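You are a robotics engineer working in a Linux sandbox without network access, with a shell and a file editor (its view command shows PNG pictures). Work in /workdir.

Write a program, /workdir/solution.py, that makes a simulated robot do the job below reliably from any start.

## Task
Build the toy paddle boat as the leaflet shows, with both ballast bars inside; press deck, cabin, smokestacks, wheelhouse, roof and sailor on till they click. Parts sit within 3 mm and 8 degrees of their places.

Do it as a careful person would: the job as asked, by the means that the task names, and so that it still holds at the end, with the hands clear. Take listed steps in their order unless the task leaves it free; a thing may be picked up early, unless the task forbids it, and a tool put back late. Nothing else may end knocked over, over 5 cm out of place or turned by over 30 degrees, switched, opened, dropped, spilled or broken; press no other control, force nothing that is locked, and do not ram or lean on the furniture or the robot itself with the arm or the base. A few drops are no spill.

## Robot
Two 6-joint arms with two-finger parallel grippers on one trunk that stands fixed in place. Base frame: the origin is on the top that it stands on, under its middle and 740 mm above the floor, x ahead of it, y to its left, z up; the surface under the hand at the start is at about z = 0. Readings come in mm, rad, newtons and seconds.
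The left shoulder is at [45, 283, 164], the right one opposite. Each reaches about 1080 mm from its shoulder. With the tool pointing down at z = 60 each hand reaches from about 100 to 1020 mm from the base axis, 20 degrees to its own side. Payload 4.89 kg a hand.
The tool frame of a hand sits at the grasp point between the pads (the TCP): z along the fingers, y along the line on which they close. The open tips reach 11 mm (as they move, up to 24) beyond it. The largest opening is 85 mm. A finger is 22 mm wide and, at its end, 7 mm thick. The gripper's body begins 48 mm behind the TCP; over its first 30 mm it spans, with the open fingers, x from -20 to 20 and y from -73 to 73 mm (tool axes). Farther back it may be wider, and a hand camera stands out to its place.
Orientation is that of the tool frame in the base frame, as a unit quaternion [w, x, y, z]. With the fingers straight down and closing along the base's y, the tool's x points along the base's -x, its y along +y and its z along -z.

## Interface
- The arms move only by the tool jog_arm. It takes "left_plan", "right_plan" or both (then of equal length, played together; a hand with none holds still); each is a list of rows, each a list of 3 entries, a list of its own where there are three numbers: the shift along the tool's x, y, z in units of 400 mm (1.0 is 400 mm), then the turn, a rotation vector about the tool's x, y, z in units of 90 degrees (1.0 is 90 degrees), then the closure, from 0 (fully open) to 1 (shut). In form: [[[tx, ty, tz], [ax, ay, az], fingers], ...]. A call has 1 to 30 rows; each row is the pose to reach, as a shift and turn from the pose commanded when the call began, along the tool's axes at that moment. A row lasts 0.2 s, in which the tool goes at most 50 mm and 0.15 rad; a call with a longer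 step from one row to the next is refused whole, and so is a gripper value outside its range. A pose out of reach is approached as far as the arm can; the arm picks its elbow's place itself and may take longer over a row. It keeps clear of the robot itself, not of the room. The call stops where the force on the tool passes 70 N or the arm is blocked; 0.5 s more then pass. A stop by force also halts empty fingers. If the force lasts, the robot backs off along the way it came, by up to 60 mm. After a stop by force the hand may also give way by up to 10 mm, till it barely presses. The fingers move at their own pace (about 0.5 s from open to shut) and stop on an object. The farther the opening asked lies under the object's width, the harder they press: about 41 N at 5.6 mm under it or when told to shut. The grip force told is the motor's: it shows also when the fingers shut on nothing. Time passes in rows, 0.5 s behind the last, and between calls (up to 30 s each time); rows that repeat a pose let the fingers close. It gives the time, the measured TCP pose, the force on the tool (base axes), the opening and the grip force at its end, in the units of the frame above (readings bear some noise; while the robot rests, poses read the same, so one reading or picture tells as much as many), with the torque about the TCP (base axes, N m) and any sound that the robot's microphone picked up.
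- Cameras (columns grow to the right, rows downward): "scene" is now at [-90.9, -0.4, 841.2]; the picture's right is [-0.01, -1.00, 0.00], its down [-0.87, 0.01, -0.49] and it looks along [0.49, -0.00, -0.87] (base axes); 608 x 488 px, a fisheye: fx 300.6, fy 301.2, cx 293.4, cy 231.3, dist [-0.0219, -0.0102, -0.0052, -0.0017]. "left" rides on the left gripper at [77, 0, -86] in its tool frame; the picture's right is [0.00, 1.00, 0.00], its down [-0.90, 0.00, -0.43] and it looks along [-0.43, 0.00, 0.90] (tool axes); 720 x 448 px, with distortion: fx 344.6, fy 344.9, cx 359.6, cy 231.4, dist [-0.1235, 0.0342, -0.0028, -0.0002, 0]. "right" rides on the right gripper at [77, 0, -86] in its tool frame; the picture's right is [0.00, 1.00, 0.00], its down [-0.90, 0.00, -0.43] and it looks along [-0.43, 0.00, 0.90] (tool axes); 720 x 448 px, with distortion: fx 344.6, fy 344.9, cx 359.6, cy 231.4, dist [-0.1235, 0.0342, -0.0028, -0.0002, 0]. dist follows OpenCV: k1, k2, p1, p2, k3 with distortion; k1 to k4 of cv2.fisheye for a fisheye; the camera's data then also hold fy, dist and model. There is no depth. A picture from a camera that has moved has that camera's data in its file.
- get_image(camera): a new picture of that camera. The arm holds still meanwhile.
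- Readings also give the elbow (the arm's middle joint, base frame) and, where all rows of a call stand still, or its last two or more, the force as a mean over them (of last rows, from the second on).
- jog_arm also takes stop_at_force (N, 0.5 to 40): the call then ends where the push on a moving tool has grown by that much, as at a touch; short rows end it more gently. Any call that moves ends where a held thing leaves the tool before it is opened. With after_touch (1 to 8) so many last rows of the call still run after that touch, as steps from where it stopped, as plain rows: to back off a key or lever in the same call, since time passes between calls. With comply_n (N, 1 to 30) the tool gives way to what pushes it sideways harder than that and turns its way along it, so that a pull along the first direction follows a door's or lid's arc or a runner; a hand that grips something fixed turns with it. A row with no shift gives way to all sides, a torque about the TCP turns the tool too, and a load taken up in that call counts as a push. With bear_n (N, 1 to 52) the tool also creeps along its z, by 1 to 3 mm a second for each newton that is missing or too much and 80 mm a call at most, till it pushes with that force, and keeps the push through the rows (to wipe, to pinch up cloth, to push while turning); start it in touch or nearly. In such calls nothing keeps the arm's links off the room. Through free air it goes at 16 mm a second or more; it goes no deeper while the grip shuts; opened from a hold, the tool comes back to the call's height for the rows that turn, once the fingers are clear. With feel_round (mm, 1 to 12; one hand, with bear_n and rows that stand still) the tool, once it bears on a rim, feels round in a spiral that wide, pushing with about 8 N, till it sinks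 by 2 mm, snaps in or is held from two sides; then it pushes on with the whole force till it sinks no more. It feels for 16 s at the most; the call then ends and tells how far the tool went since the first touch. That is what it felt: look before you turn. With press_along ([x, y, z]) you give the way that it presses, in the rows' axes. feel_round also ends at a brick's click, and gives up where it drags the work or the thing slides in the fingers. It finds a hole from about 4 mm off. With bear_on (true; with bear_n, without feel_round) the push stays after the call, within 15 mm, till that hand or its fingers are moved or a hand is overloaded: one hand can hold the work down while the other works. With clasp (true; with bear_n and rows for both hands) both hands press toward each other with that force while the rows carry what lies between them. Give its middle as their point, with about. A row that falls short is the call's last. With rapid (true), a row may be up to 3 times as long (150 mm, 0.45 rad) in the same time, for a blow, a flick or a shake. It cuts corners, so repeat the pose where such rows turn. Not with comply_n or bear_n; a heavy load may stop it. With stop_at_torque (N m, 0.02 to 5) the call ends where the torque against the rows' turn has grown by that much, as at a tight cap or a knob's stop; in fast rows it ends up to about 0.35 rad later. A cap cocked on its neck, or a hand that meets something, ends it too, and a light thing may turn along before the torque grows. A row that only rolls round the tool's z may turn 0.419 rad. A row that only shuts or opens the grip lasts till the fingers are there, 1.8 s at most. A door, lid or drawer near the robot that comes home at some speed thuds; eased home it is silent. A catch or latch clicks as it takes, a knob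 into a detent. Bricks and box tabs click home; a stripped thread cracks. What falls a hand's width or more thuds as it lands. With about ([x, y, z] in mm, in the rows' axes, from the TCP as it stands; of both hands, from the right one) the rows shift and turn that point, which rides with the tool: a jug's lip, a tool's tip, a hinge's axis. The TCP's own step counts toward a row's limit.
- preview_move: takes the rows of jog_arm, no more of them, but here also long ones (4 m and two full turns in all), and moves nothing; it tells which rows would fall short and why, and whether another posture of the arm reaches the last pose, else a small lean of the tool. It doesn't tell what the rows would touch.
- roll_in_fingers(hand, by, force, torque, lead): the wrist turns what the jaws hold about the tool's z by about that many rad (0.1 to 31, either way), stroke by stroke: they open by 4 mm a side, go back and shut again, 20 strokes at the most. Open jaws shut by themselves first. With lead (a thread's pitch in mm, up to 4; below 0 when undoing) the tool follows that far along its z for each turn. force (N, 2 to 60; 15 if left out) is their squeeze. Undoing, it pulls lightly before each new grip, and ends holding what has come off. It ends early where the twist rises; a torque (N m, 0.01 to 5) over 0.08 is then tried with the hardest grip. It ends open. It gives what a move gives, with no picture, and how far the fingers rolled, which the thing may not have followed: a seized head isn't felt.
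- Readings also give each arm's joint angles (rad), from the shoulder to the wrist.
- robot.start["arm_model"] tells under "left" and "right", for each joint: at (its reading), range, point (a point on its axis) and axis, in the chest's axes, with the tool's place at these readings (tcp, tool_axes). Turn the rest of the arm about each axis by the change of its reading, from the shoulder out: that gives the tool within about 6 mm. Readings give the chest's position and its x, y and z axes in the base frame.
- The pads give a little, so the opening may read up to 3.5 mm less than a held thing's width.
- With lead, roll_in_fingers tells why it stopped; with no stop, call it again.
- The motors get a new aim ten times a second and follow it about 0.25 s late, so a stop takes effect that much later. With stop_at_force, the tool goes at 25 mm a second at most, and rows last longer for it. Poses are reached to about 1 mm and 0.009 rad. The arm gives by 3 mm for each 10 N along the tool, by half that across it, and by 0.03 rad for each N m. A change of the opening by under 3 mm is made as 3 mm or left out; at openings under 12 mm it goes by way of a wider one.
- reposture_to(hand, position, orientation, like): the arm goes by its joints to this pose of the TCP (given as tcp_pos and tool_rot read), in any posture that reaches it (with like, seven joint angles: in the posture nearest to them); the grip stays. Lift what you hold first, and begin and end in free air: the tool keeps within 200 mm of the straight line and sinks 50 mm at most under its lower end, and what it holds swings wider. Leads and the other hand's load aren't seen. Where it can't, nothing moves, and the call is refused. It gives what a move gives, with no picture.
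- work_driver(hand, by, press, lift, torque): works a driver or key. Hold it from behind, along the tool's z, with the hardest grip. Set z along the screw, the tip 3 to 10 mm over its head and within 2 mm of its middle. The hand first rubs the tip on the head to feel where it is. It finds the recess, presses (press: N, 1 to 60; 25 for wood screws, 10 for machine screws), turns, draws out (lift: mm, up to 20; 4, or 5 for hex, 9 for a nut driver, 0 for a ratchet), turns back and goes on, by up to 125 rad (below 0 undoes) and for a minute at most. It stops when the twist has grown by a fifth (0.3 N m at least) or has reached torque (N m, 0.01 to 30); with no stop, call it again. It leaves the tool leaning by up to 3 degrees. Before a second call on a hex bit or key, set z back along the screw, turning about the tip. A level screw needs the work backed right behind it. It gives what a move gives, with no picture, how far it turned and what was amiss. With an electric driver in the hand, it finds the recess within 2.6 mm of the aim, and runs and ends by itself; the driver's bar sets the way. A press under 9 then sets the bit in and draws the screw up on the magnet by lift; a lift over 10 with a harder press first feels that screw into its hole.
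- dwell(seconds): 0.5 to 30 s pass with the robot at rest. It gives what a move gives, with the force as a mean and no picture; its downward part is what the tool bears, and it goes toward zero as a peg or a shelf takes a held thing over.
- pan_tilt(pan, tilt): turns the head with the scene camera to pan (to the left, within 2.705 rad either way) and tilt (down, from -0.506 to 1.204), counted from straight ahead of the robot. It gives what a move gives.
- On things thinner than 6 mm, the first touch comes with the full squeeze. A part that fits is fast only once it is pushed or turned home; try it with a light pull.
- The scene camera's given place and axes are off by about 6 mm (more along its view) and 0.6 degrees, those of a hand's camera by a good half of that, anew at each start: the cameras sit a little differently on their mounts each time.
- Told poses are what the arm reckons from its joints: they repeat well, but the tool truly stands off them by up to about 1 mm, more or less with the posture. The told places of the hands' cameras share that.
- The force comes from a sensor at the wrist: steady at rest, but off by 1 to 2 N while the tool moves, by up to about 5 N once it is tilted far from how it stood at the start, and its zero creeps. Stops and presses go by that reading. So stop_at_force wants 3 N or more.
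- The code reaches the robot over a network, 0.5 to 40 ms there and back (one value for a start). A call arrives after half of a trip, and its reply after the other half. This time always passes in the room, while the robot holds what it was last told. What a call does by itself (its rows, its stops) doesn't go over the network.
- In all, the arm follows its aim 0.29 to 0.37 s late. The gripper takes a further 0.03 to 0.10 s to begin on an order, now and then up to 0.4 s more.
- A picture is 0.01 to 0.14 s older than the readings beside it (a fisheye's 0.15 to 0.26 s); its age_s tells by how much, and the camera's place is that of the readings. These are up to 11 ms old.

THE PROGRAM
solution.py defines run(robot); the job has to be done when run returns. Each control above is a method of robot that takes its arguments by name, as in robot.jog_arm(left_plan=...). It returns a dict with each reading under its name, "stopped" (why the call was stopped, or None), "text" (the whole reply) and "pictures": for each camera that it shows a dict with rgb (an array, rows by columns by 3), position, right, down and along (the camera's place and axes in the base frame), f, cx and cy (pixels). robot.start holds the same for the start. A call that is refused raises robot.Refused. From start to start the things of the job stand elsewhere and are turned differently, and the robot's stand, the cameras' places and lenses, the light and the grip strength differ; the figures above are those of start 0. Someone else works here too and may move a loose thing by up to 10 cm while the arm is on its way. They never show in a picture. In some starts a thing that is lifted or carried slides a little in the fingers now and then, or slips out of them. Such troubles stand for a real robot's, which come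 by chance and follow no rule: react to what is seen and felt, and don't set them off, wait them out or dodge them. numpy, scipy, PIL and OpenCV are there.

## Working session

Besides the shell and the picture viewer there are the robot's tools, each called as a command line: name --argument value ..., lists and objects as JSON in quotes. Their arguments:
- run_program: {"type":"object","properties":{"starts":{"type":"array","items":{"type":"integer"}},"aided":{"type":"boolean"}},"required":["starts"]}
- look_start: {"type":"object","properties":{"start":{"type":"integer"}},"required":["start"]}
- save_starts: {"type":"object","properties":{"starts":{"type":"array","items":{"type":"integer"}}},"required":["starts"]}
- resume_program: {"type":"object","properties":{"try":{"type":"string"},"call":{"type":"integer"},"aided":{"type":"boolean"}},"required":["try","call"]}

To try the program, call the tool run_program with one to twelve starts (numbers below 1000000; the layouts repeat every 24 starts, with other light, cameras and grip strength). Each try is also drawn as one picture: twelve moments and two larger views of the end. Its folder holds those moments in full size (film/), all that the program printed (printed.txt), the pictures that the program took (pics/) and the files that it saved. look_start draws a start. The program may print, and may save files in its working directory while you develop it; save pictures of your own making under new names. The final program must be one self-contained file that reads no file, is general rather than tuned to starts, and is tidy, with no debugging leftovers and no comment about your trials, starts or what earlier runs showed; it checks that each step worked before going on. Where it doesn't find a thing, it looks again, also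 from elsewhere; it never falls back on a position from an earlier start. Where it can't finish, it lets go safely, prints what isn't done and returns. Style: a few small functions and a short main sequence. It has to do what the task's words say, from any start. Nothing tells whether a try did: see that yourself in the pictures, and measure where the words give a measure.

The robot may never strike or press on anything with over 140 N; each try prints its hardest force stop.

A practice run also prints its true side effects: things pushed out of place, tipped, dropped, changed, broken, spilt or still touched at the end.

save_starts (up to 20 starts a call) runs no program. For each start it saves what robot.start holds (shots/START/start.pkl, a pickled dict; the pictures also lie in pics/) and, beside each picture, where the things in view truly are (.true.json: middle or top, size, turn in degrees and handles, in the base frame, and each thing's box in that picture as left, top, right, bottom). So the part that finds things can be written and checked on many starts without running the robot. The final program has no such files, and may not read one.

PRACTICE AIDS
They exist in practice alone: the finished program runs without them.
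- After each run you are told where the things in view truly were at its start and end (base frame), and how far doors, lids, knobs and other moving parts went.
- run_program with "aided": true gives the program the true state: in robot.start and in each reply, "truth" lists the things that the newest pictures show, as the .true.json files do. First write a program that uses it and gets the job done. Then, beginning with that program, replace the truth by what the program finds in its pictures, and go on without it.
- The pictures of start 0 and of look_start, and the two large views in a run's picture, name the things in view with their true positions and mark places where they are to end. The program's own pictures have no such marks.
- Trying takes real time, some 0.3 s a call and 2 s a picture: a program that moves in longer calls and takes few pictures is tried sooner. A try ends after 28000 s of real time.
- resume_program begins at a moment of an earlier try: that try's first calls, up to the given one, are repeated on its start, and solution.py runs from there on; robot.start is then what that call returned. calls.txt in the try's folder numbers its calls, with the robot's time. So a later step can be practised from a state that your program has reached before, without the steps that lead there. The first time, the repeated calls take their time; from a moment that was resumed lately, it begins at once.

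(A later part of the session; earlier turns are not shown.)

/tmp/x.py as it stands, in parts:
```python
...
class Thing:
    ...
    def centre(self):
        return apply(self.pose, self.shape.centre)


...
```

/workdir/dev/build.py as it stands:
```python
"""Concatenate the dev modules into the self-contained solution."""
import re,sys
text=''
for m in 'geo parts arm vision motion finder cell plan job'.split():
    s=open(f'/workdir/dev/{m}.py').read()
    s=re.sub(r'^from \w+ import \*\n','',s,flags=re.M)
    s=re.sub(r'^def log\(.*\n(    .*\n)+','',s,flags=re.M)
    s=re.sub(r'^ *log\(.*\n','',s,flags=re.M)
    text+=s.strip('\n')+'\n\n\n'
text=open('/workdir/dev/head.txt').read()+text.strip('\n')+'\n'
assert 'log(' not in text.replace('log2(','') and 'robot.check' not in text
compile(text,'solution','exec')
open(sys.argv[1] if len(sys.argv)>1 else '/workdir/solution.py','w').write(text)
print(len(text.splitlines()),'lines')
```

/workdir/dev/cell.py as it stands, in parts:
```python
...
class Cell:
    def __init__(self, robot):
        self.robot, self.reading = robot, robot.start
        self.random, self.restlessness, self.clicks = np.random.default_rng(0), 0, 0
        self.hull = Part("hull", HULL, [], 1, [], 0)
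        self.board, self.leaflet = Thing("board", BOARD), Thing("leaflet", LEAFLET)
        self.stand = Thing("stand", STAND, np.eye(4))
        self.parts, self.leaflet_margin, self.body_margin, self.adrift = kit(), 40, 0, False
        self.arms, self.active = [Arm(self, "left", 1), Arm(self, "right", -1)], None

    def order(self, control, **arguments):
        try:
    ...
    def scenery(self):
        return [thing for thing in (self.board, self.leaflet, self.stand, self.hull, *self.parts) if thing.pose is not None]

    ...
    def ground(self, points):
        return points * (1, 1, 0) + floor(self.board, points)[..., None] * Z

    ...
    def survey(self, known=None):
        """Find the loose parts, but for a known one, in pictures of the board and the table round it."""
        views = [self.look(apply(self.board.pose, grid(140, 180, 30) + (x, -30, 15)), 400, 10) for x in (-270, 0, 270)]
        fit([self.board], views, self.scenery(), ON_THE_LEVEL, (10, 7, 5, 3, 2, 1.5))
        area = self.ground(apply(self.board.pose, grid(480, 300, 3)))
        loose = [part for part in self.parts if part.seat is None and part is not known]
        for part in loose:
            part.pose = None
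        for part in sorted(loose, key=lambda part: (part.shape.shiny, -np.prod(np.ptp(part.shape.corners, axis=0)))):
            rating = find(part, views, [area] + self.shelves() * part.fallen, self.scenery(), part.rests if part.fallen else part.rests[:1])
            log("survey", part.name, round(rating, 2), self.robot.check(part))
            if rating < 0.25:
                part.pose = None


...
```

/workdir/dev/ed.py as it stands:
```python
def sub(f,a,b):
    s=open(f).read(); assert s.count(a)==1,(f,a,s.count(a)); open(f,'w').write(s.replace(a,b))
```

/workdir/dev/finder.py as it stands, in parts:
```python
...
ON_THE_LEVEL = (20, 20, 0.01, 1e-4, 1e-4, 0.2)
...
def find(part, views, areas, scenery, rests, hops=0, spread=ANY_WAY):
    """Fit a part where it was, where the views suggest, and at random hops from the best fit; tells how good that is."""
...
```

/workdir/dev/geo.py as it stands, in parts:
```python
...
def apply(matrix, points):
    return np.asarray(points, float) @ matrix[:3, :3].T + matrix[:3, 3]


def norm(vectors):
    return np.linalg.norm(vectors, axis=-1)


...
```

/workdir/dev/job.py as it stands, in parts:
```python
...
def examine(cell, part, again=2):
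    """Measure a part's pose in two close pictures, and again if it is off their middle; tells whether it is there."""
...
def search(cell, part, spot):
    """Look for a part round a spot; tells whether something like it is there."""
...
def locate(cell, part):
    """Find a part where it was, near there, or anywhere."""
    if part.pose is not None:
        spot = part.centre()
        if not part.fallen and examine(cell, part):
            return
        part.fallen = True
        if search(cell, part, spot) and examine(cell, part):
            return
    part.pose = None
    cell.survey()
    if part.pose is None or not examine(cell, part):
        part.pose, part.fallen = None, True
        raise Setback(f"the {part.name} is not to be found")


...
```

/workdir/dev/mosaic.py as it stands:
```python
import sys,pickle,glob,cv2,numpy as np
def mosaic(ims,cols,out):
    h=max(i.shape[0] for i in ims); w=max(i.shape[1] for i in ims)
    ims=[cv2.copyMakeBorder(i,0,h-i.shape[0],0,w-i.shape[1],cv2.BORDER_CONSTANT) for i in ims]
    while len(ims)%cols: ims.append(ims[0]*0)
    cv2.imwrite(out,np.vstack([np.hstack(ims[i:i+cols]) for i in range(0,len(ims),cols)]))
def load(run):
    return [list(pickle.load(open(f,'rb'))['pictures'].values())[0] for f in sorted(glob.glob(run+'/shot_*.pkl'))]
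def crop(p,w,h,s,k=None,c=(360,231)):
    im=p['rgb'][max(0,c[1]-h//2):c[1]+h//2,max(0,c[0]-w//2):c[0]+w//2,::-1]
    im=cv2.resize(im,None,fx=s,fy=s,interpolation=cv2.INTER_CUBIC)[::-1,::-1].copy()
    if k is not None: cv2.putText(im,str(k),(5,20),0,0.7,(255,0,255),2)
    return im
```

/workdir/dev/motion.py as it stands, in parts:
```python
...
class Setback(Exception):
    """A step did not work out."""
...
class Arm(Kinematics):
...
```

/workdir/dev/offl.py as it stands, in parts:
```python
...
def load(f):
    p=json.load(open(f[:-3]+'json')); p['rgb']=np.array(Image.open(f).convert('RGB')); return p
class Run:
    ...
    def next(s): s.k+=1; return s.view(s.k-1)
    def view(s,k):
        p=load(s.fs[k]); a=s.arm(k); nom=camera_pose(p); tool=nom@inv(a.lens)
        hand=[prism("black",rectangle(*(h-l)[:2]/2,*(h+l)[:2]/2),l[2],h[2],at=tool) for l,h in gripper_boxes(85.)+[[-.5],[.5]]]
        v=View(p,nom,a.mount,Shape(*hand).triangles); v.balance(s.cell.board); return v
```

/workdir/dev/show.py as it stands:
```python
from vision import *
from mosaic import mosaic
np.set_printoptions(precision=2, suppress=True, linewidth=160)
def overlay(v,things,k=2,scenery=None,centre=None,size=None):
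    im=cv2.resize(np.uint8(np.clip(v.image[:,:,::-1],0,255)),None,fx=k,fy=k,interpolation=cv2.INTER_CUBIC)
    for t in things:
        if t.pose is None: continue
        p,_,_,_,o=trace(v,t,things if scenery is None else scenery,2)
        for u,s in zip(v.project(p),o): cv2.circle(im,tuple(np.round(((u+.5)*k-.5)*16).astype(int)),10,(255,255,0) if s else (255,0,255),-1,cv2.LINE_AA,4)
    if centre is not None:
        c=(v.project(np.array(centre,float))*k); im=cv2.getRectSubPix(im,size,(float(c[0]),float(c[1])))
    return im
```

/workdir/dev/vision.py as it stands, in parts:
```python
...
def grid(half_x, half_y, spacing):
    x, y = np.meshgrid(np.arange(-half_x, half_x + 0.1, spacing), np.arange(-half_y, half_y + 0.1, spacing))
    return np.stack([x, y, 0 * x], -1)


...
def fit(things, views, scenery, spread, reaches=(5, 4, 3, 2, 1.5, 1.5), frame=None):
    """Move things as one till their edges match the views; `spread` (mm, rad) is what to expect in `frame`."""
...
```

View /workdir/v/a.png

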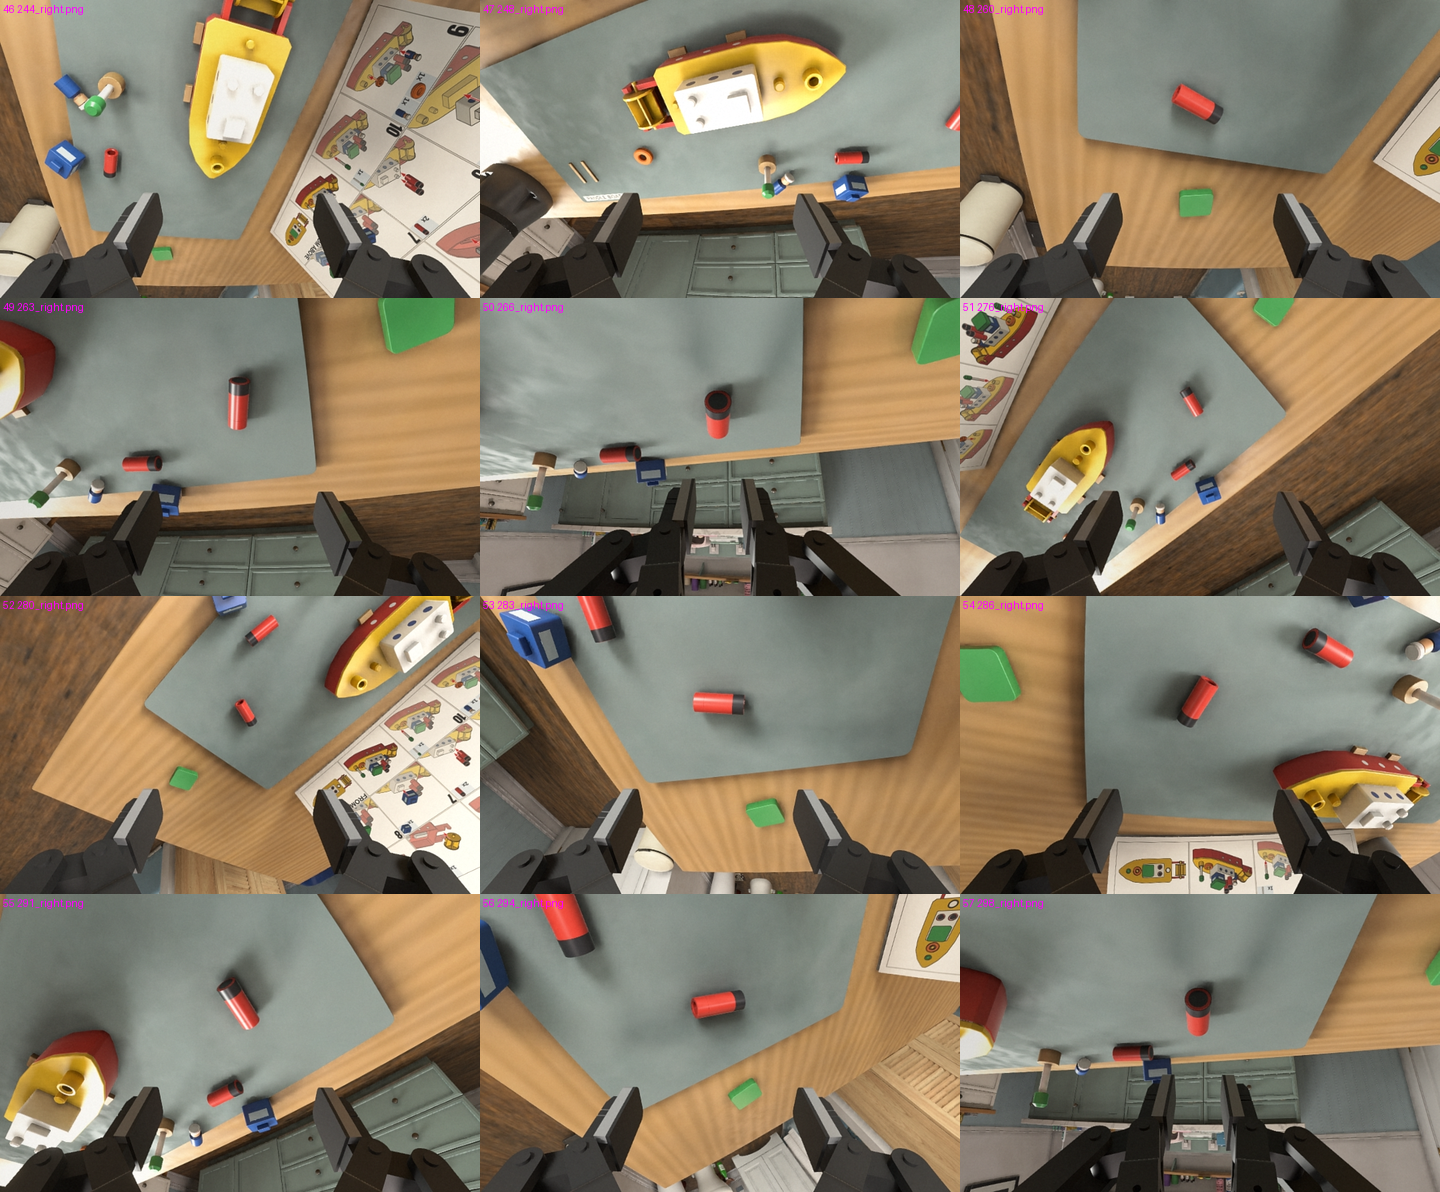

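```bash
cd /workdir; grep -l "slipped out" runs/*/printed.txt | tr '\n' ' '; echo; cat dev/spy.py; cat dev/lg; grep -n "BOARD_SIZE\b" dev/parts.py; grep -n "def floor" -A8 dev/*.py | head -20; grep -n "def kit" -B30 -A32 dev/parts.py
```

```text
runs/018_start14/printed.txt runs/018_start20/printed.txt runs/019_start20/printed.txt runs/022_start38/printed.txt runs/023_start12/printed.txt runs/023_start22/printed.txt runs/023_start3/printed.txt runs/023_start5/printed.txt runs/024_start16/printed.txt runs/024_start2/printed.txt runs/024_start21/printed.txt runs/024_start9/printed.txt runs/025_start1/printed.txt runs/025_start18/printed.txt runs/025_start28/printed.txt runs/025_start7/printed.txt runs/026_start66/printed.txt runs/026_start71/printed.txt runs/033_start108/printed.txt runs/033_start98/printed.txt runs/037_start120/printed.txt runs/037_start121/printed.txt runs/037_start127/printed.txt runs/037_start128/printed.txt runs/037_start131/printed.txt 
"""Development wrapper round the robot: logs calls, keeps truth and pictures."""
import pickle,time,resource,numpy as np
SKIP=('t:','left_','right_','chest','head','left joints','right joints')
class Spy:
    def __init__(s,robot):
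        s.r=robot; s.start=robot.start; s.Refused=robot.Refused; s.last=robot.start; s.n=0; s.pics=0; s.truth=robot.start.get('truth',[]); s.extra={}
        s.t0=time.time(); s.cell=None
    def world(s):
        c=s.cell
        return c and dict(poses=[t.pose for t in (c.board,c.leaflet,c.hull,*c.parts)],seats=[p.seat for p in c.parts],mounts={a.name:a.mount for a in c.arms},lenses={a.name:a.lens for a in c.arms},load=[c.parts.index(a.load) for a in c.arms if a.load])
    KEY={'ballast bar':'bar','paddle wheel':'paddle wheel','deck':'deck','cabin':'cabin','smokestack':'smokestack','wheelhouse':'boat wheelhouse','roof':'roof','life ring':'ring','sailor':'sailor','mast':'mast','hull':'hull'}
    def check(s,part):
        if part.pose is None: return 'nopose'
        c=part.centre(); T=[t for t in s.truth if s.KEY[part.name] in t['name']]
        if not T: return f'at {np.round(c,1)}'
        t=min(T,key=lambda t:np.linalg.norm(c-t['centre']))
        n=getattr(part,'order',1); dy=(np.degrees(np.arctan2(part.pose[1,0],part.pose[0,0]))-t['yaw']+180/n)%(360/n)-180/n
        return f'ERR {np.round(c-t["centre"],1)}'+(f' yaw {dy:.1f}' if n<5 and 'bar' not in part.name else '')
    def __getattr__(s,name):
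        def call(**kw):
            r=getattr(s.r,name)(**kw); s.n+=1
            if r.get('truth') and name=='get_image': s.truth=r['truth']
            if name=='get_image':
                s.pics+=1
                p=dict(r['pictures'][kw['camera']]); p['truth']=r.get('truth'); p['cam']=kw['camera']; p['call']=s.n
                p['read']={k:v for k,v in s.last.items() if k not in('pictures','truth','arm_model','text')}
                p.update(s.extra); p['world']=s.world() ; pickle.dump(p,open(f'v_{s.pics:03d}.pkl','wb'))
                line=f'picture {s.pics} {kw["camera"]}'
            else:
                s.last=r; h='left' if 'left_plan' in kw else 'right'
                rows=kw.get(h+'_plan',[])
                line=f'{name} {h[0]}{len(rows)} {({k:v for k,v in kw.items() if "plan" not in k}) or ""} t={r["t"]:.0f} {np.round(r[h+"_tcp_pos"],1)} F={np.round(r[h+"_force"],1)} w={r[h+"_grip_width"]} g={r[h+"_grasp_force"]} '+' | '.join(l for l in r['text'].split('\n') if l and not l.startswith(SKIP))
            with open('log.txt','a') as f: print(f'    #{s.n} [{time.time()-s.t0:.0f}s,{resource.getrusage(0).ru_maxrss//1024}M]',line,file=f)
            return r
        return call
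#!/bin/bash
# lg RUN[:START] : condensed log
d=$(ls -d /workdir/runs/$(printf %03d ${1%%:*})_start$( [[ $1 == *:* ]] && echo ${1##*:} || echo '*') | head -1)
awk '/^    #/{ if ($3=="picture") {p=p" P"$4; next}; if ($0 ~ /heard|leant|blocked|reach|left the|passed its limit|slip/) {s=$0; sub(/stops so far[^|]*/,"",s); sub(/; the commanded pose.*/,"",s); gsub(/  +/," ",s); print substr(s,1,200)}; c=$1; next} {gsub(/  +/," "); print c p, $0; p=""}' $d/log.txt
62:BOARD_SIZE = np.array([335.0, 140.0])
63:BOARD = Shape(prism("board", rectangle(*BOARD_SIZE, radius=10), -BOARD_TOP, 0),
75:    return BOARD_TOP * (abs(apply(inv(board.pose), points)[..., :2]) < BOARD_SIZE + overhang).all(-1)
dev/motion.py:196:    def floor_gap(self, tools, boxes):
dev/motion.py-197-        corners = box_corners(boxes) @ tools[:, :3, :3].transpose(0, 2, 1) + tools[:, None, :3, 3]
dev/motion.py-198-        return (corners[..., 2] - floor(self.cell.board, corners, overhang=4)).min(1)
dev/motion.py-199-
dev/motion.py-200-    def hand_gap(self, tool, boxes, enough=10):
dev/motion.py-201-        """The hand's distance from the things on the table, up to `enough`."""
dev/motion.py-202-        low, high = (apply(tool, box_corners(boxes)).min(0) - enough, apply(tool, box_corners(boxes)).max(0) + enough)
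dev/motion.py-203-        x, y, z = self.points.T
dev/motion.py-204-        near = self.points[(x > low[0]) & (x < high[0]) & (y > low[1]) & (y < high[1]) & (z > low[2])]
--
dev/parts.py:73:def floor(board, points, overhang=0):
dev/parts.py-74-    """The height of the board or the table under points."""
dev/parts.py-75-    return BOARD_TOP * (abs(apply(inv(board.pose), points)[..., :2]) < BOARD_SIZE + overhang).all(-1)
dev/parts.py-76-
dev/parts.py-77-
dev/parts.py-78-class Thing:
dev/parts.py-79-    def __init__(self, name, shape, pose=None):
dev/parts.py-80-        self.name, self.shape, self.pose, self.fallen = name, shape, pose, False
dev/parts.py-81-
82-    def centre(self):
83-        return apply(self.pose, self.shape.centre)
84-
85-
86-class Part(Thing):
87-    """A loose part.
88-
89-    seats:   its possible places in the hull's frame
90-    order:   how many turns about its z leave it looking the same; `reversible` if it may be turned end over end
91-    pinches: (frame on the line between the finger tips, closing along the frame's y; width) for each way to hold it
92-    entry:   how far above its seat it first meets the boat when it is off the mark
93-    button:  where to press it, if it clicks
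94-    drop:    how far above its seat it is let go, if the boat would tip under the hand there
95-    """
96-
97-    def __init__(self, name, shape, seats, order, pinches, entry, button=None, drop=0, reversible=False, lying=False):
98-        super().__init__(name, shape)
99-        self.seats, self.order, self.pinches, self.entry, self.button, self.drop = seats, order, pinches, entry, button, drop
100-        flips = [np.eye(4)] + [pose(shape.centre) @ turn(Y, 180) @ pose(-shape.centre)] * reversible
101-        self.likenesses = np.array([flip @ turn(Z, 360 * k / order) for flip in flips for k in range(order)])
102-        self.reversible, self.seat, self.presses, self.clicked = reversible, None, 0, False
103-        self.rests = []
104-        for rest in [LYING] * lying + [turn(axis, degrees) for axis in (X, Y) for degrees in (0, 90, -90, 180)]:
105-            if all((self.likenesses[:, :3, :3] @ known[2, :3] @ rest[2, :3]).max() < 0.9 for known in self.rests):
106-                self.rests.append(pose(-apply(rest, shape.beacon[1]) * (1, 1, 0) - apply(rest, shape.corners).min(0) * Z) @ rest)
107-
108-
109-ROUND = 24
110-
111-
112:def kit():
113-    """The parts in the leaflet's order."""
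114-    pockets = [shift(x, 0, 11) @ turn(Y, 90) for x in (-50, 10)]
115-    bar_pinches = [(shift(), 14), (shift(z=8), 14), (LYING, 40), (LYING @ shift(x=5), 40)]
116-    wheel_pinches = [(LYING @ shift(z=7), 40), (LYING @ shift(z=12), 40), (shift(z=18.5), 37.6), (shift(z=30), 6)]
117-    deck_pinches = [(shift(-12, 0, 13), 29.2), (shift(-30, 0, 13), 29.2), (shift(-26, 0, 13) @ turn(Z, 90), 55.4)]
118-    stack_pinches = [(shift(z=22), 15.8), (shift(z=28), 15.8), (shift(z=19.9) @ LYING, 39.8)]
119-    sailor_pinches = [(shift(z=10), 16.6), (shift(z=15), 16.6), (shift(z=18.5) @ LYING, 37)]
120-    mast_pinches = [(shift(z=54), 14.8), (shift(z=38), 8), (shift(z=12), 8)]
121-    funnels = [shift(-48, y, 64) for y in (11.5, -11.5)]
122-    return [
123-        *[Part("ballast bar", BAR, pockets, 4, bar_pinches, 3, reversible=True, lying=True) for _ in pockets],
124-        Part("paddle wheel", WHEEL, [shift(-121.7, 0, 24) @ LYING], ROUND, wheel_pinches, 8, drop=5, reversible=True, lying=True),
125-        Part("deck", DECK, [shift(z=27)], 1, deck_pinches, 5, button=(-12, 0, 21.1)),
126-        Part("cabin", CABIN, [shift(-26, 0, 36)], 1, [(shift(z=13), 46), (shift(z=13) @ turn(Z, 90), 74)], 12, button=(-4, 0, 27.7)),
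127-        *[Part("smokestack", STACK, funnels, ROUND, stack_pinches, 8, button=(0, 0, 39.8), lying=True) for _ in funnels],
128-        Part("wheelhouse", WHEELHOUSE, [shift(-7, 0, 64)], 4, [(shift(z=12), 33.8)], 7, button=(0, 0, 30.4)),
129-        Part("roof", ROOF, [shift(-7, 0, 89)], 4, [(shift(z=4), 40)], 6, button=(0, 0, 9.4)),
130-        Part("life ring", RING, [shift(30, 0, 36)], ROUND, [(shift(z=3.8), 29.4)], 12, reversible=True),
131-        Part("sailor", SAILOR, [shift(-77, 0, 36)], ROUND, sailor_pinches, 7, button=(0, 0, 37), lying=True),
132-        Part("mast", MAST, [shift(60, 0, 36)], ROUND, mast_pinches, 16)]
```

```bash
cd /workdir; python - <<'E'
import json,glob,numpy as np
for s in range(24):
    T={}
    fs=glob.glob(f'shots/{s}/pics/*scene.true.json')
    d=json.load(open(fs[0])); d=d if isinstance(d,list) else d.get('things',d)
    b=[t for t in d if 'board' in t['name']][0]; a=np.radians(b['yaw']); R=np.array([[np.cos(a),np.sin(a)],[-np.sin(a),np.cos(a)]])
    out=[]
    for t in d:
        p=R@(np.array(t['centre'][:2])-b['centre'][:2])
        if (p[1]<-115 or abs(p[0])>340) and 'leaflet' not in t['name']: out.append(f"{t['name'].split()[-1]}({p[0]:.0f},{p[1]:.0f})")
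    print(s,round(b['yaw']),np.round(b['centre'][:2]),*out)
E
```

```text
0 90 [ 600. -110.] cabin(276,-153) smokestack(-29,-132)
1 90 [ 600. -110.] smokestack(164,-145) roof(313,-124) sailor(200,-129)
2 45 [346.  64.] cabin(371,18) sailor(117,-128)
3 90 [ 600. -110.] roof(318,-147) sailor(59,-157)
4 45 [346.  -7.] smokestack(336,-189) wheelhouse(200,-156) roof(344,78) sailor(85,-132)
5 45 [346.  64.] wheelhouse(174,-150) roof(359,29)
6 90 [ 600. -110.] wheelhouse(11,-133) roof(238,-166)
7 45 [346.  -7.] cabin(246,-123) wheelhouse(158,-150) roof(411,-9) sailor(63,-127)
8 45 [346.  -7.] smokestack(206,-173)
9 45 [346.  64.] roof(344,-131) sailor(95,-136)
10 90 [ 600. -110.] smokestack(328,-138) roof(270,-137) sailor(13,-151)
11 90 [ 600. -110.] smokestack(-13,-129) wheelhouse(203,-159)
12 45 [276.  -7.] roof(388,-47) sailor(107,-156)Traceback (most recent call last):
  File "<stdin>", line 6, in <module>
IndexError: list index out of range
```

```bash
cd /workdir; cat dev/finder.py; cat dev/offl.py
```

```text
from vision import *

# ---------------------------------------------------------------- finding things

ON_THE_LEVEL = (20, 20, 0.01, 1e-4, 1e-4, 0.2)
ANY_WAY = (8, 8, 0.5, 0.1, 0.1, 0.3)
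NUDGED = (0.4, 0.4, 0.15, 0.001, 0.001, 0.004)
SEATED = (0.4, 0.4, 0.2, 0.004, 0.004, 0.004)
TIPPED = (2, 2, 2, 0.04, 0.02, 0.02)
TUMBLED = (3, 3, 3, 0.1, 0.1, 0.1)
BATCH = 150


def poses_round(frame, half_size, spacing, yaws, rest=np.eye(4)):
    spots = np.array([frame @ pose(spot) for spot in grid(*half_size, spacing).reshape(-1, 3)])
    return (spots[:, None] @ np.array([turn(Z, yaw) @ rest for yaw in yaws])).reshape(-1, 4, 4)


def best_of(thing, poses, views, blur):
    ratings = np.concatenate([likeness(thing.shape, poses[k:k + BATCH], views, blur) for k in range(0, len(poses), BATCH)])
    thing.pose = poses[ratings.argmax()]
    return ratings.max()


def unclaimed(view, things, colour):
    """A copy of the view that shows a colour only where none of the things accounts for it."""
    claimed = np.zeros(view.image.shape[:2], np.uint8)
    alike = [COLOURS.index(c) for c in ("white", "black", "steel")] if colour >= COLOURS.index("white") else [colour]
    for thing in things:
        triangles = apply(thing.pose, thing.shape.triangles)
        ahead = (apply(inv(view.pose), triangles)[..., 2] > 20).all(1)
        claims = np.isin(thing.shape.paints, alike) | (thing.shape is LEAFLET)
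        for claim in (False, True) if claimed.any() else (True,):
            for corners in view.project(triangles[ahead & (claims == claim)]):
                cv2.fillConvexPoly(claimed, np.int32(np.rint(corners)), int(claim))
    view = copy.copy(view)
    view.rates = view.rates.copy()
    view.rates[colour] *= 1 - cv2.dilate(claimed, np.ones((5, 5)))
    return view


def seeds(shape, views, spots, count):
    """The spots of a grid round which the views show most of a shape's telling colour."""
    total, seen = 0, 0
    for view in views:
        pixels = view.project(spots)
        clear = view.unobstructed(pixels)
        total, seen = total + view.rate(shape.beacon[0], pixels) * clear, seen + clear
    blur = 0.25 * shape.radius / norm(spots[0, 1, :2] - spots[0, 0, :2])
    rates = cv2.GaussianBlur(np.float32(total / np.maximum(seen, 1)), (0, 0), blur)
    rates -= cv2.morphologyEx(rates, cv2.MORPH_OPEN, np.ones((int(10 * blur),) * 2))
    peaks = np.flatnonzero((rates >= cv2.dilate(rates, np.ones((7, 7)))) & (rates > 0.1))
    chosen = []
    for spot in spots.reshape(-1, 3)[peaks[np.argsort(-rates.flat[peaks])]]:
        if len(chosen) < count and all(norm(spot - known) > shape.radius for known in chosen):
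            chosen.append(spot)
    return chosen


def showing(thing, views):
    return [view for view in views if view.unobstructed(view.project(thing.centre()))]


def quality(thing, views, scenery):
    edges, paint, shown = evidence(thing, views, scenery)
    return edges * min(1, 0.2 + paint) * min(1, shown / 0.3)


def guesses(part, views, area, rests):
    """Likely poses of a part that lies on a grid of spots, the likeliest first."""
    found, size, probe = [], part.shape.radius, Thing(part.name, part.shape)
    for rest in rests:
        lift = 1.2 * apply(rest, part.shape.beacon[1])[2] * Z
        period = 360 / part.order if abs(rest[2, 2]) > 0.9 else 180 if part.reversible else 360
        for spot in seeds(part.shape, views, area + lift, 16):
            near = [view for view in views if view.unobstructed(view.project(spot))]
            for start in np.arange(0, period, 180):
                yaws = start + np.arange(0, min(period, 180), 15)
                best_of(probe, poses_round(pose(spot - lift), (size / 5,) * 2, size / 5, yaws, rest), near, 1.5 + size / 15)
                rough = pose(rotation=probe.pose[:3, :3]) @ pose(-part.shape.centre)
                finer = poses_round(pose(probe.centre()), (size / 7,) * 2, size / 14, (-8, -4, 0, 4, 8), rough)
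                found.append((best_of(probe, finer, near, 1.5), probe.pose))
    return [where for _, where in sorted(found, key=first, reverse=True)]


def room_for(part, poses, scenery):
    """How well a part could lie at each pose near its own: 1 if it touches the scenery and doesn't reach into it."""
    points = np.vstack([apply(thing.pose, thing.shape.cloud) for thing in scenery])
    points = points[norm(points - part.centre()) < 1.5 * part.shape.radius]
    points, (skin, normals, _) = points[::len(points) // 250 + 1], part.shape.skin
    local = (points - poses[:, None, :3, 3]) @ poses[:, :3, :3]
    gaps, nearest = cKDTree(skin).query(local)
    inside = ramp(((skin[nearest] - local) * normals[nearest]).sum(2), 1, 3).sum(1)
    body = skin[::len(skin) // 200 + 1] @ poses[:, :3, :3].transpose(0, 2, 1) + poses[:, None, :3, 3]
    height = (body[..., 2] - floor(next(thing for thing in scenery if thing.shape is BOARD), body, overhang=-2)).min(1)
    return 1 / (1 + inside / 8 + 3 * ramp(height, -2, -11) + ramp(np.minimum(height, gaps.min(1, initial=10)), 4, 8))


def fit_from(start, thing, views, scenery, spread):
    """The quality and the pose of a fit that begins at `start`."""
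    thing.pose = start
    fit([thing], showing(thing, views), scenery, spread, (8, 6, 5, 4, 3, 2, 2, 1.5))
    tilt = np.degrees(np.arccos(min(1, abs(thing.pose[2, :3]).max())))
    likely = room_for(thing, thing.pose[None], scenery)[0] if thing.fallen and spread is not SEATED else 1 - 0.005 * tilt
    return quality(thing, showing(thing, views), scenery) * likely, thing.pose


def tumble(part, views, scenery, count=40):
    """The quality and the pose of the best fit, at any angle, of a part that lies about where it is thought to be."""
    probe, others = copy.copy(part), [thing for thing in scenery if thing is not part]
    probe.shape = TILTED_BAR if part.shape is BAR else part.shape
    views = [unclaimed(view, others, probe.shape.beacon[0]) for view in views]
    random, size, inner = np.random.default_rng(0), part.shape.radius, pose(-part.shape.centre)
    frames = np.array([pose(part.centre(), turned) for turned in Rotation.random(count * 8, 0).as_matrix()])
    for noise in (0.3, 0.25, 0.2, 0.15, 0.1, 0.07, 0.05):
        steps = random.normal(0, noise, (len(frames), 3200 // len(frames), 6)) * np.repeat([min(size, 30), 1], 3)
        steps[:, 0] = 0
        tried = frames[:, None] @ np.array([[twist(step) for step in row] for row in steps])
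        ratings = np.array([likeness(probe.shape, row @ inner, views, 0.4 + noise * size / 4, creases=True) for row in tried])
        ratings *= room_for(probe, tried.reshape(-1, 4, 4) @ inner, others).reshape(ratings.shape)
        kept = np.argsort(-ratings.max(1))[:max(count, len(frames) * 2 // 3)]
        frames = tried[kept, ratings[kept].argmax(1)]
    fits = [fit_from(frame @ inner, probe, views, others, TUMBLED) for frame in frames]
    return max(fit_from(part.pose, part, views, others, TUMBLED), *fits, key=first)


def right_way_round(part, views, scenery):
    """Turn a part by the half turn, if any, with which its sockets and studs explain most of the edges seen."""
    start, middle, fits = part.pose, pose(part.shape.middle), []
    for flip in (np.eye(4), turn(X, 180), turn(Y, 180), turn(Z, 180)):
        rating, where = fit_from(start @ middle @ flip @ inv(middle), part, views, scenery, TUMBLED)
        explained = sum(np.dot(edges_found(part, view, scenery), (1, -0.15)) for view in views)
        fits.append((explained * evidence(part, views, scenery)[1], rating, where))
    log("twins", np.array([f[0] for f in fits]), np.array([f[1] for f in fits]))
    part.pose = max((option for option in fits if option[1] >= 0.8 * fits[0][1]), key=first)[2]


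def find(part, views, areas, scenery, rests, hops=0, spread=ANY_WAY):
    """Fit a part where it was, where the views suggest, and at random hops from the best fit; tells how good that is."""
    others = [thing for thing in scenery if thing is not part]
    views = [unclaimed(view, others, part.shape.beacon[0]) for view in views]
    starts = [part.pose] * (part.pose is not None)
    for area in areas:
        starts += guesses(part, views, area, rests)[:3 + 2 * len(rests)]
    best = max([(0, part.pose)] + [fit_from(start, part, views, others, spread) for start in starts], key=first)
    for hop in np.random.default_rng(0).normal(0, 2, (hops if best[0] > 0.05 else 0, 6)) / np.repeat([1, 0.8 * part.shape.radius], 3):
        centre = pose(apply(best[1], part.shape.centre))
        best = max(best, fit_from(centre @ twist(hop) @ inv(centre) @ best[1], part, views, others, spread), key=first)
    rating, part.pose = best
    return rating


def settle(part, views, board, scenery):
    """Lay a part that was fitted nearly level exactly on the board or the table, unless it lies across the board's edge."""
    if part.order == ROUND and abs(part.pose[2, 2]) < 0.8:
        part.pose = part.pose @ turn(Z, np.degrees(np.arctan2(-part.pose[2, 0], part.pose[2, 1])))
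    axis, centre = part.pose[:3, np.argmax(abs(part.pose[2, :3]))], pose(part.centre())
    axis = axis * np.sign(axis[2])
    level = centre @ turn(unit(np.cross(axis, Z)), angle(axis, Z)) @ inv(centre) @ part.pose
    corners, height = apply(level, part.shape.corners), floor(board, part.centre(), overhang=-6)
    gap = corners[:, 2].min() - height
    if angle(axis, Z) < 6 and abs(gap) < 6 and floor(board, corners).max() == height:
        part.pose = shift(z=-gap) @ level
        fit([part], views, scenery, (3, 3, 0.01, 1e-4, 1e-4, 0.1), (4, 3, 2, 1.5, 1.5))
"""Rebuild views of an unlogged run from its pics folder."""
import os,sys
os.environ['OMP_NUM_THREADS']=os.environ['OPENBLAS_NUM_THREADS']='1'
sys.path.insert(0,'/workdir/dev')
import glob,json,pickle
from PIL import Image
import job
from job import *
from show import overlay
from mosaic import mosaic
def load(f):
    p=json.load(open(f[:-3]+'json')); p['rgb']=np.array(Image.open(f).convert('RGB')); return p
class Run:
    def __init__(s,name):
        run,st=name.split(':'); fs=sorted(glob.glob(f'/workdir/runs/{int(run):03d}_start{st}/pics/*.png'),key=lambda f:int(f.split('/')[-1].split('_')[0]))
        scene=load([f for f in fs if 'scene' in f][1]); s.fs=[f for f in fs if 'scene' not in f and '/000_' not in f]
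        start=pickle.load(open('/workdir/shots/55/start.pkl','rb'))
        class R:
            class Refused(Exception): pass
            def __init__(r): r.start=start
            def pan_tilt(r,**k): return {**start,'text':''}
            dwell=pan_tilt
            def check(r,p): return ""
            def get_image(r,camera): return {'pictures':{'scene':scene}}
        c=s.cell=Cell(R()); c.orient(); s.k=0
        c.look=lambda *a,**k: s.next()
        for _ in range(2):
            arm=s.arm(s.k)
            if not arm.calibrated: c.calibrate(arm)
    def arm(s,k): return s.cell.arms['right' in s.fs[k]]
    def next(s): s.k+=1; return s.view(s.k-1)
    def view(s,k):
        p=load(s.fs[k]); a=s.arm(k); nom=camera_pose(p); tool=nom@inv(a.lens)
        hand=[prism("black",rectangle(*(h-l)[:2]/2,*(h+l)[:2]/2),l[2],h[2],at=tool) for l,h in gripper_boxes(85.)+[[-.5],[.5]]]
        v=View(p,nom,a.mount,Shape(*hand).triangles); v.balance(s.cell.board); return v
```

```bash
cd /workdir/dev; python - <<'E'
from ed import sub
sub('cell.py',"area = self.ground(apply(self.board.pose, grid(480, 300, 3)))","area = self.ground(apply(self.board.pose, grid(620, 320, 3)))")
sub('job.py','''    """Find a part where it was, near there, or anywhere."""''','''    """Find a part where it was, near there, round the board, or farther out on the table."""''')
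sub('job.py','''    if part.pose is None or not examine(cell, part):
        part.pose, part.fallen = None, True
        raise Setback(f"the {part.name} is not to be found")
''','''    if part.pose is not None and examine(cell, part):
        return
    part.fallen = True
    if not (search(cell, part, apply(cell.board.pose, next(cell.outskirts))) and examine(cell, part)):
        part.pose = None
        raise Setback(f"the {part.name} is not to be found")
''')
sub('cell.py','''        self.arms, self.active = [Arm(self, "left", 1), Arm(self, "right", -1)], None
''','''        self.arms, self.active = [Arm(self, "left", 1), Arm(self, "right", -1)], None
        self.outskirts = itertools.cycle([(x, y, 0) for y in (-30, 250) for x in (470, -470, 0)])
''')
E
cat devsolution.py; cat > t_far.py <<'E'
from offl import *
import time
r=Run('37:127'); c=r.cell
views=[r.view(k) for k in (60,61,62)]
fit([c.board], views, c.scenery(), ON_THE_LEVEL, (10, 7, 5, 3, 2, 1.5))
for sz in ((480,300),(620,320)):
  area=c.ground(apply(c.board.pose, grid(*sz, 3)))
  for p in c.parts: p.pose=None
  for p in c.parts[5:7]:
    t=time.time(); p.fallen=True
    q=find(p,views,[area],c.scenery(),p.rests); print(sz,round(q,2),p.centre().round(),round(time.time()-t,1))
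E
python t_far.py 2>&1 | tail -4
```

```text
import os,sys
os.environ['OMP_NUM_THREADS']=os.environ['OPENBLAS_NUM_THREADS']='1'
sys.path.insert(0,'/workdir/dev')
import job,numpy as np
from spy import Spy
np.set_printoptions(precision=2, suppress=True, linewidth=200)
def run(robot):
    spy=Spy(robot); init=job.Cell.__init__
    def hook(self,r): init(self,r); spy.cell=self
    job.Cell.__init__=hook
    job.run(spy)
  File "/workdir/dev/geo.py", line 42, in apply
    return np.asarray(points, float) @ matrix[:3, :3].T + matrix[:3, 3]
                                       ~~~~~~^^^^^^^^
TypeError: 'NoneType' object is not subscriptable
```

```bash
cd /workdir/dev; sed -i 's/p.centre().round(),/p.pose is not None and p.centre().round(),/' t_far.py; python t_far.py 2>&1 | tail -4
```

```text
(480, 300) 0.95 [522.  40.  16.] 0.5
(480, 300) 0 False 0.1
(620, 320) 0.94 [522.  40.  16.] 0.7
(620, 320) 0.52 [789. 333.   8.] 0.4
```

```bash
cd /workdir/dev; cat > t_far2.py <<'E'
from offl import *
import cell as C,time
r=Run(sys.argv[1]); c=r.cell; k=r.k; b=c.board.pose
g=C.grid; res=[]
for old in (1,0):
    C.grid=(lambda a,b_,s: g(480,300,s) if a==620 else g(a,b_,s)) if old else g
    r.k=k; c.board.pose=b; t=time.time(); c.survey(); t=time.time()-t
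    res.append([p.centre() if p.pose is not None else np.full(3,np.nan) for p in c.parts])
a,b=np.array(res)
d=[np.nanmin(norm(a-x)) if not np.isnan(x[0]) else -1 for x in b]
print(sys.argv[1],round(t,1),'missing old',int(np.isnan(a[:,0]).sum()),'new',int(np.isnan(b[:,0]).sum()),[(p.name,round(x)) for p,x in zip(c.parts,d) if x>3 or x<0])
E
(for s in 120 121 122 123 124 125 126 127 128 129 130 131; do echo 37:$s; done; for s in 97 98 101 103 106 108 110 112 114 116 117 118; do echo 33:$s; done) | xargs -P 6 -n 1 sh -c 'python t_far2.py $0 2>&1 | tail -1'
```

```text
37:123 28.7 missing old 0 new 0 []
37:120 29.2 missing old 0 new 0 []
37:121 29.6 missing old 0 new 0 [('smokestack', 4)]
37:124 33.5 missing old 0 new 0 []
37:125 39.9 missing old 0 new 0 []
37:122 34.5 missing old 0 new 0 []
37:126 23.2 missing old 0 new 0 []
37:130 28.0 missing old 0 new 0 []
37:131 29.0 missing old 0 new 0 []
37:127 43.0 missing old 0 new 0 []
37:128 42.7 missing old 0 new 0 []
37:129 42.2 missing old 0 new 0 []
33:97 33.5 missing old 0 new 0 []
33:106 30.7 missing old 0 new 0 []
33:98 39.6 missing old 0 new 0 []
33:101 46.3 missing old 0 new 0 []
33:103 41.6 missing old 0 new 0 []
33:108 39.4 missing old 2 new 2 [('paddle wheel', -1), ('life ring', -1)]
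33:110 34.7 missing old 0 new 0 []
33:114 33.5 missing old 0 new 0 []
33:112 36.6 missing old 0 new 0 []
33:117 27.8 missing old 0 new 0 []
33:118 23.6 missing old 0 new 0 []
33:116 28.5 missing old 0 new 0 [('mast', 7)]
```

```bash
cd /workdir; python dev/build.py; cp solution.py v/solution_038.py
```

```text
1752 lines
```

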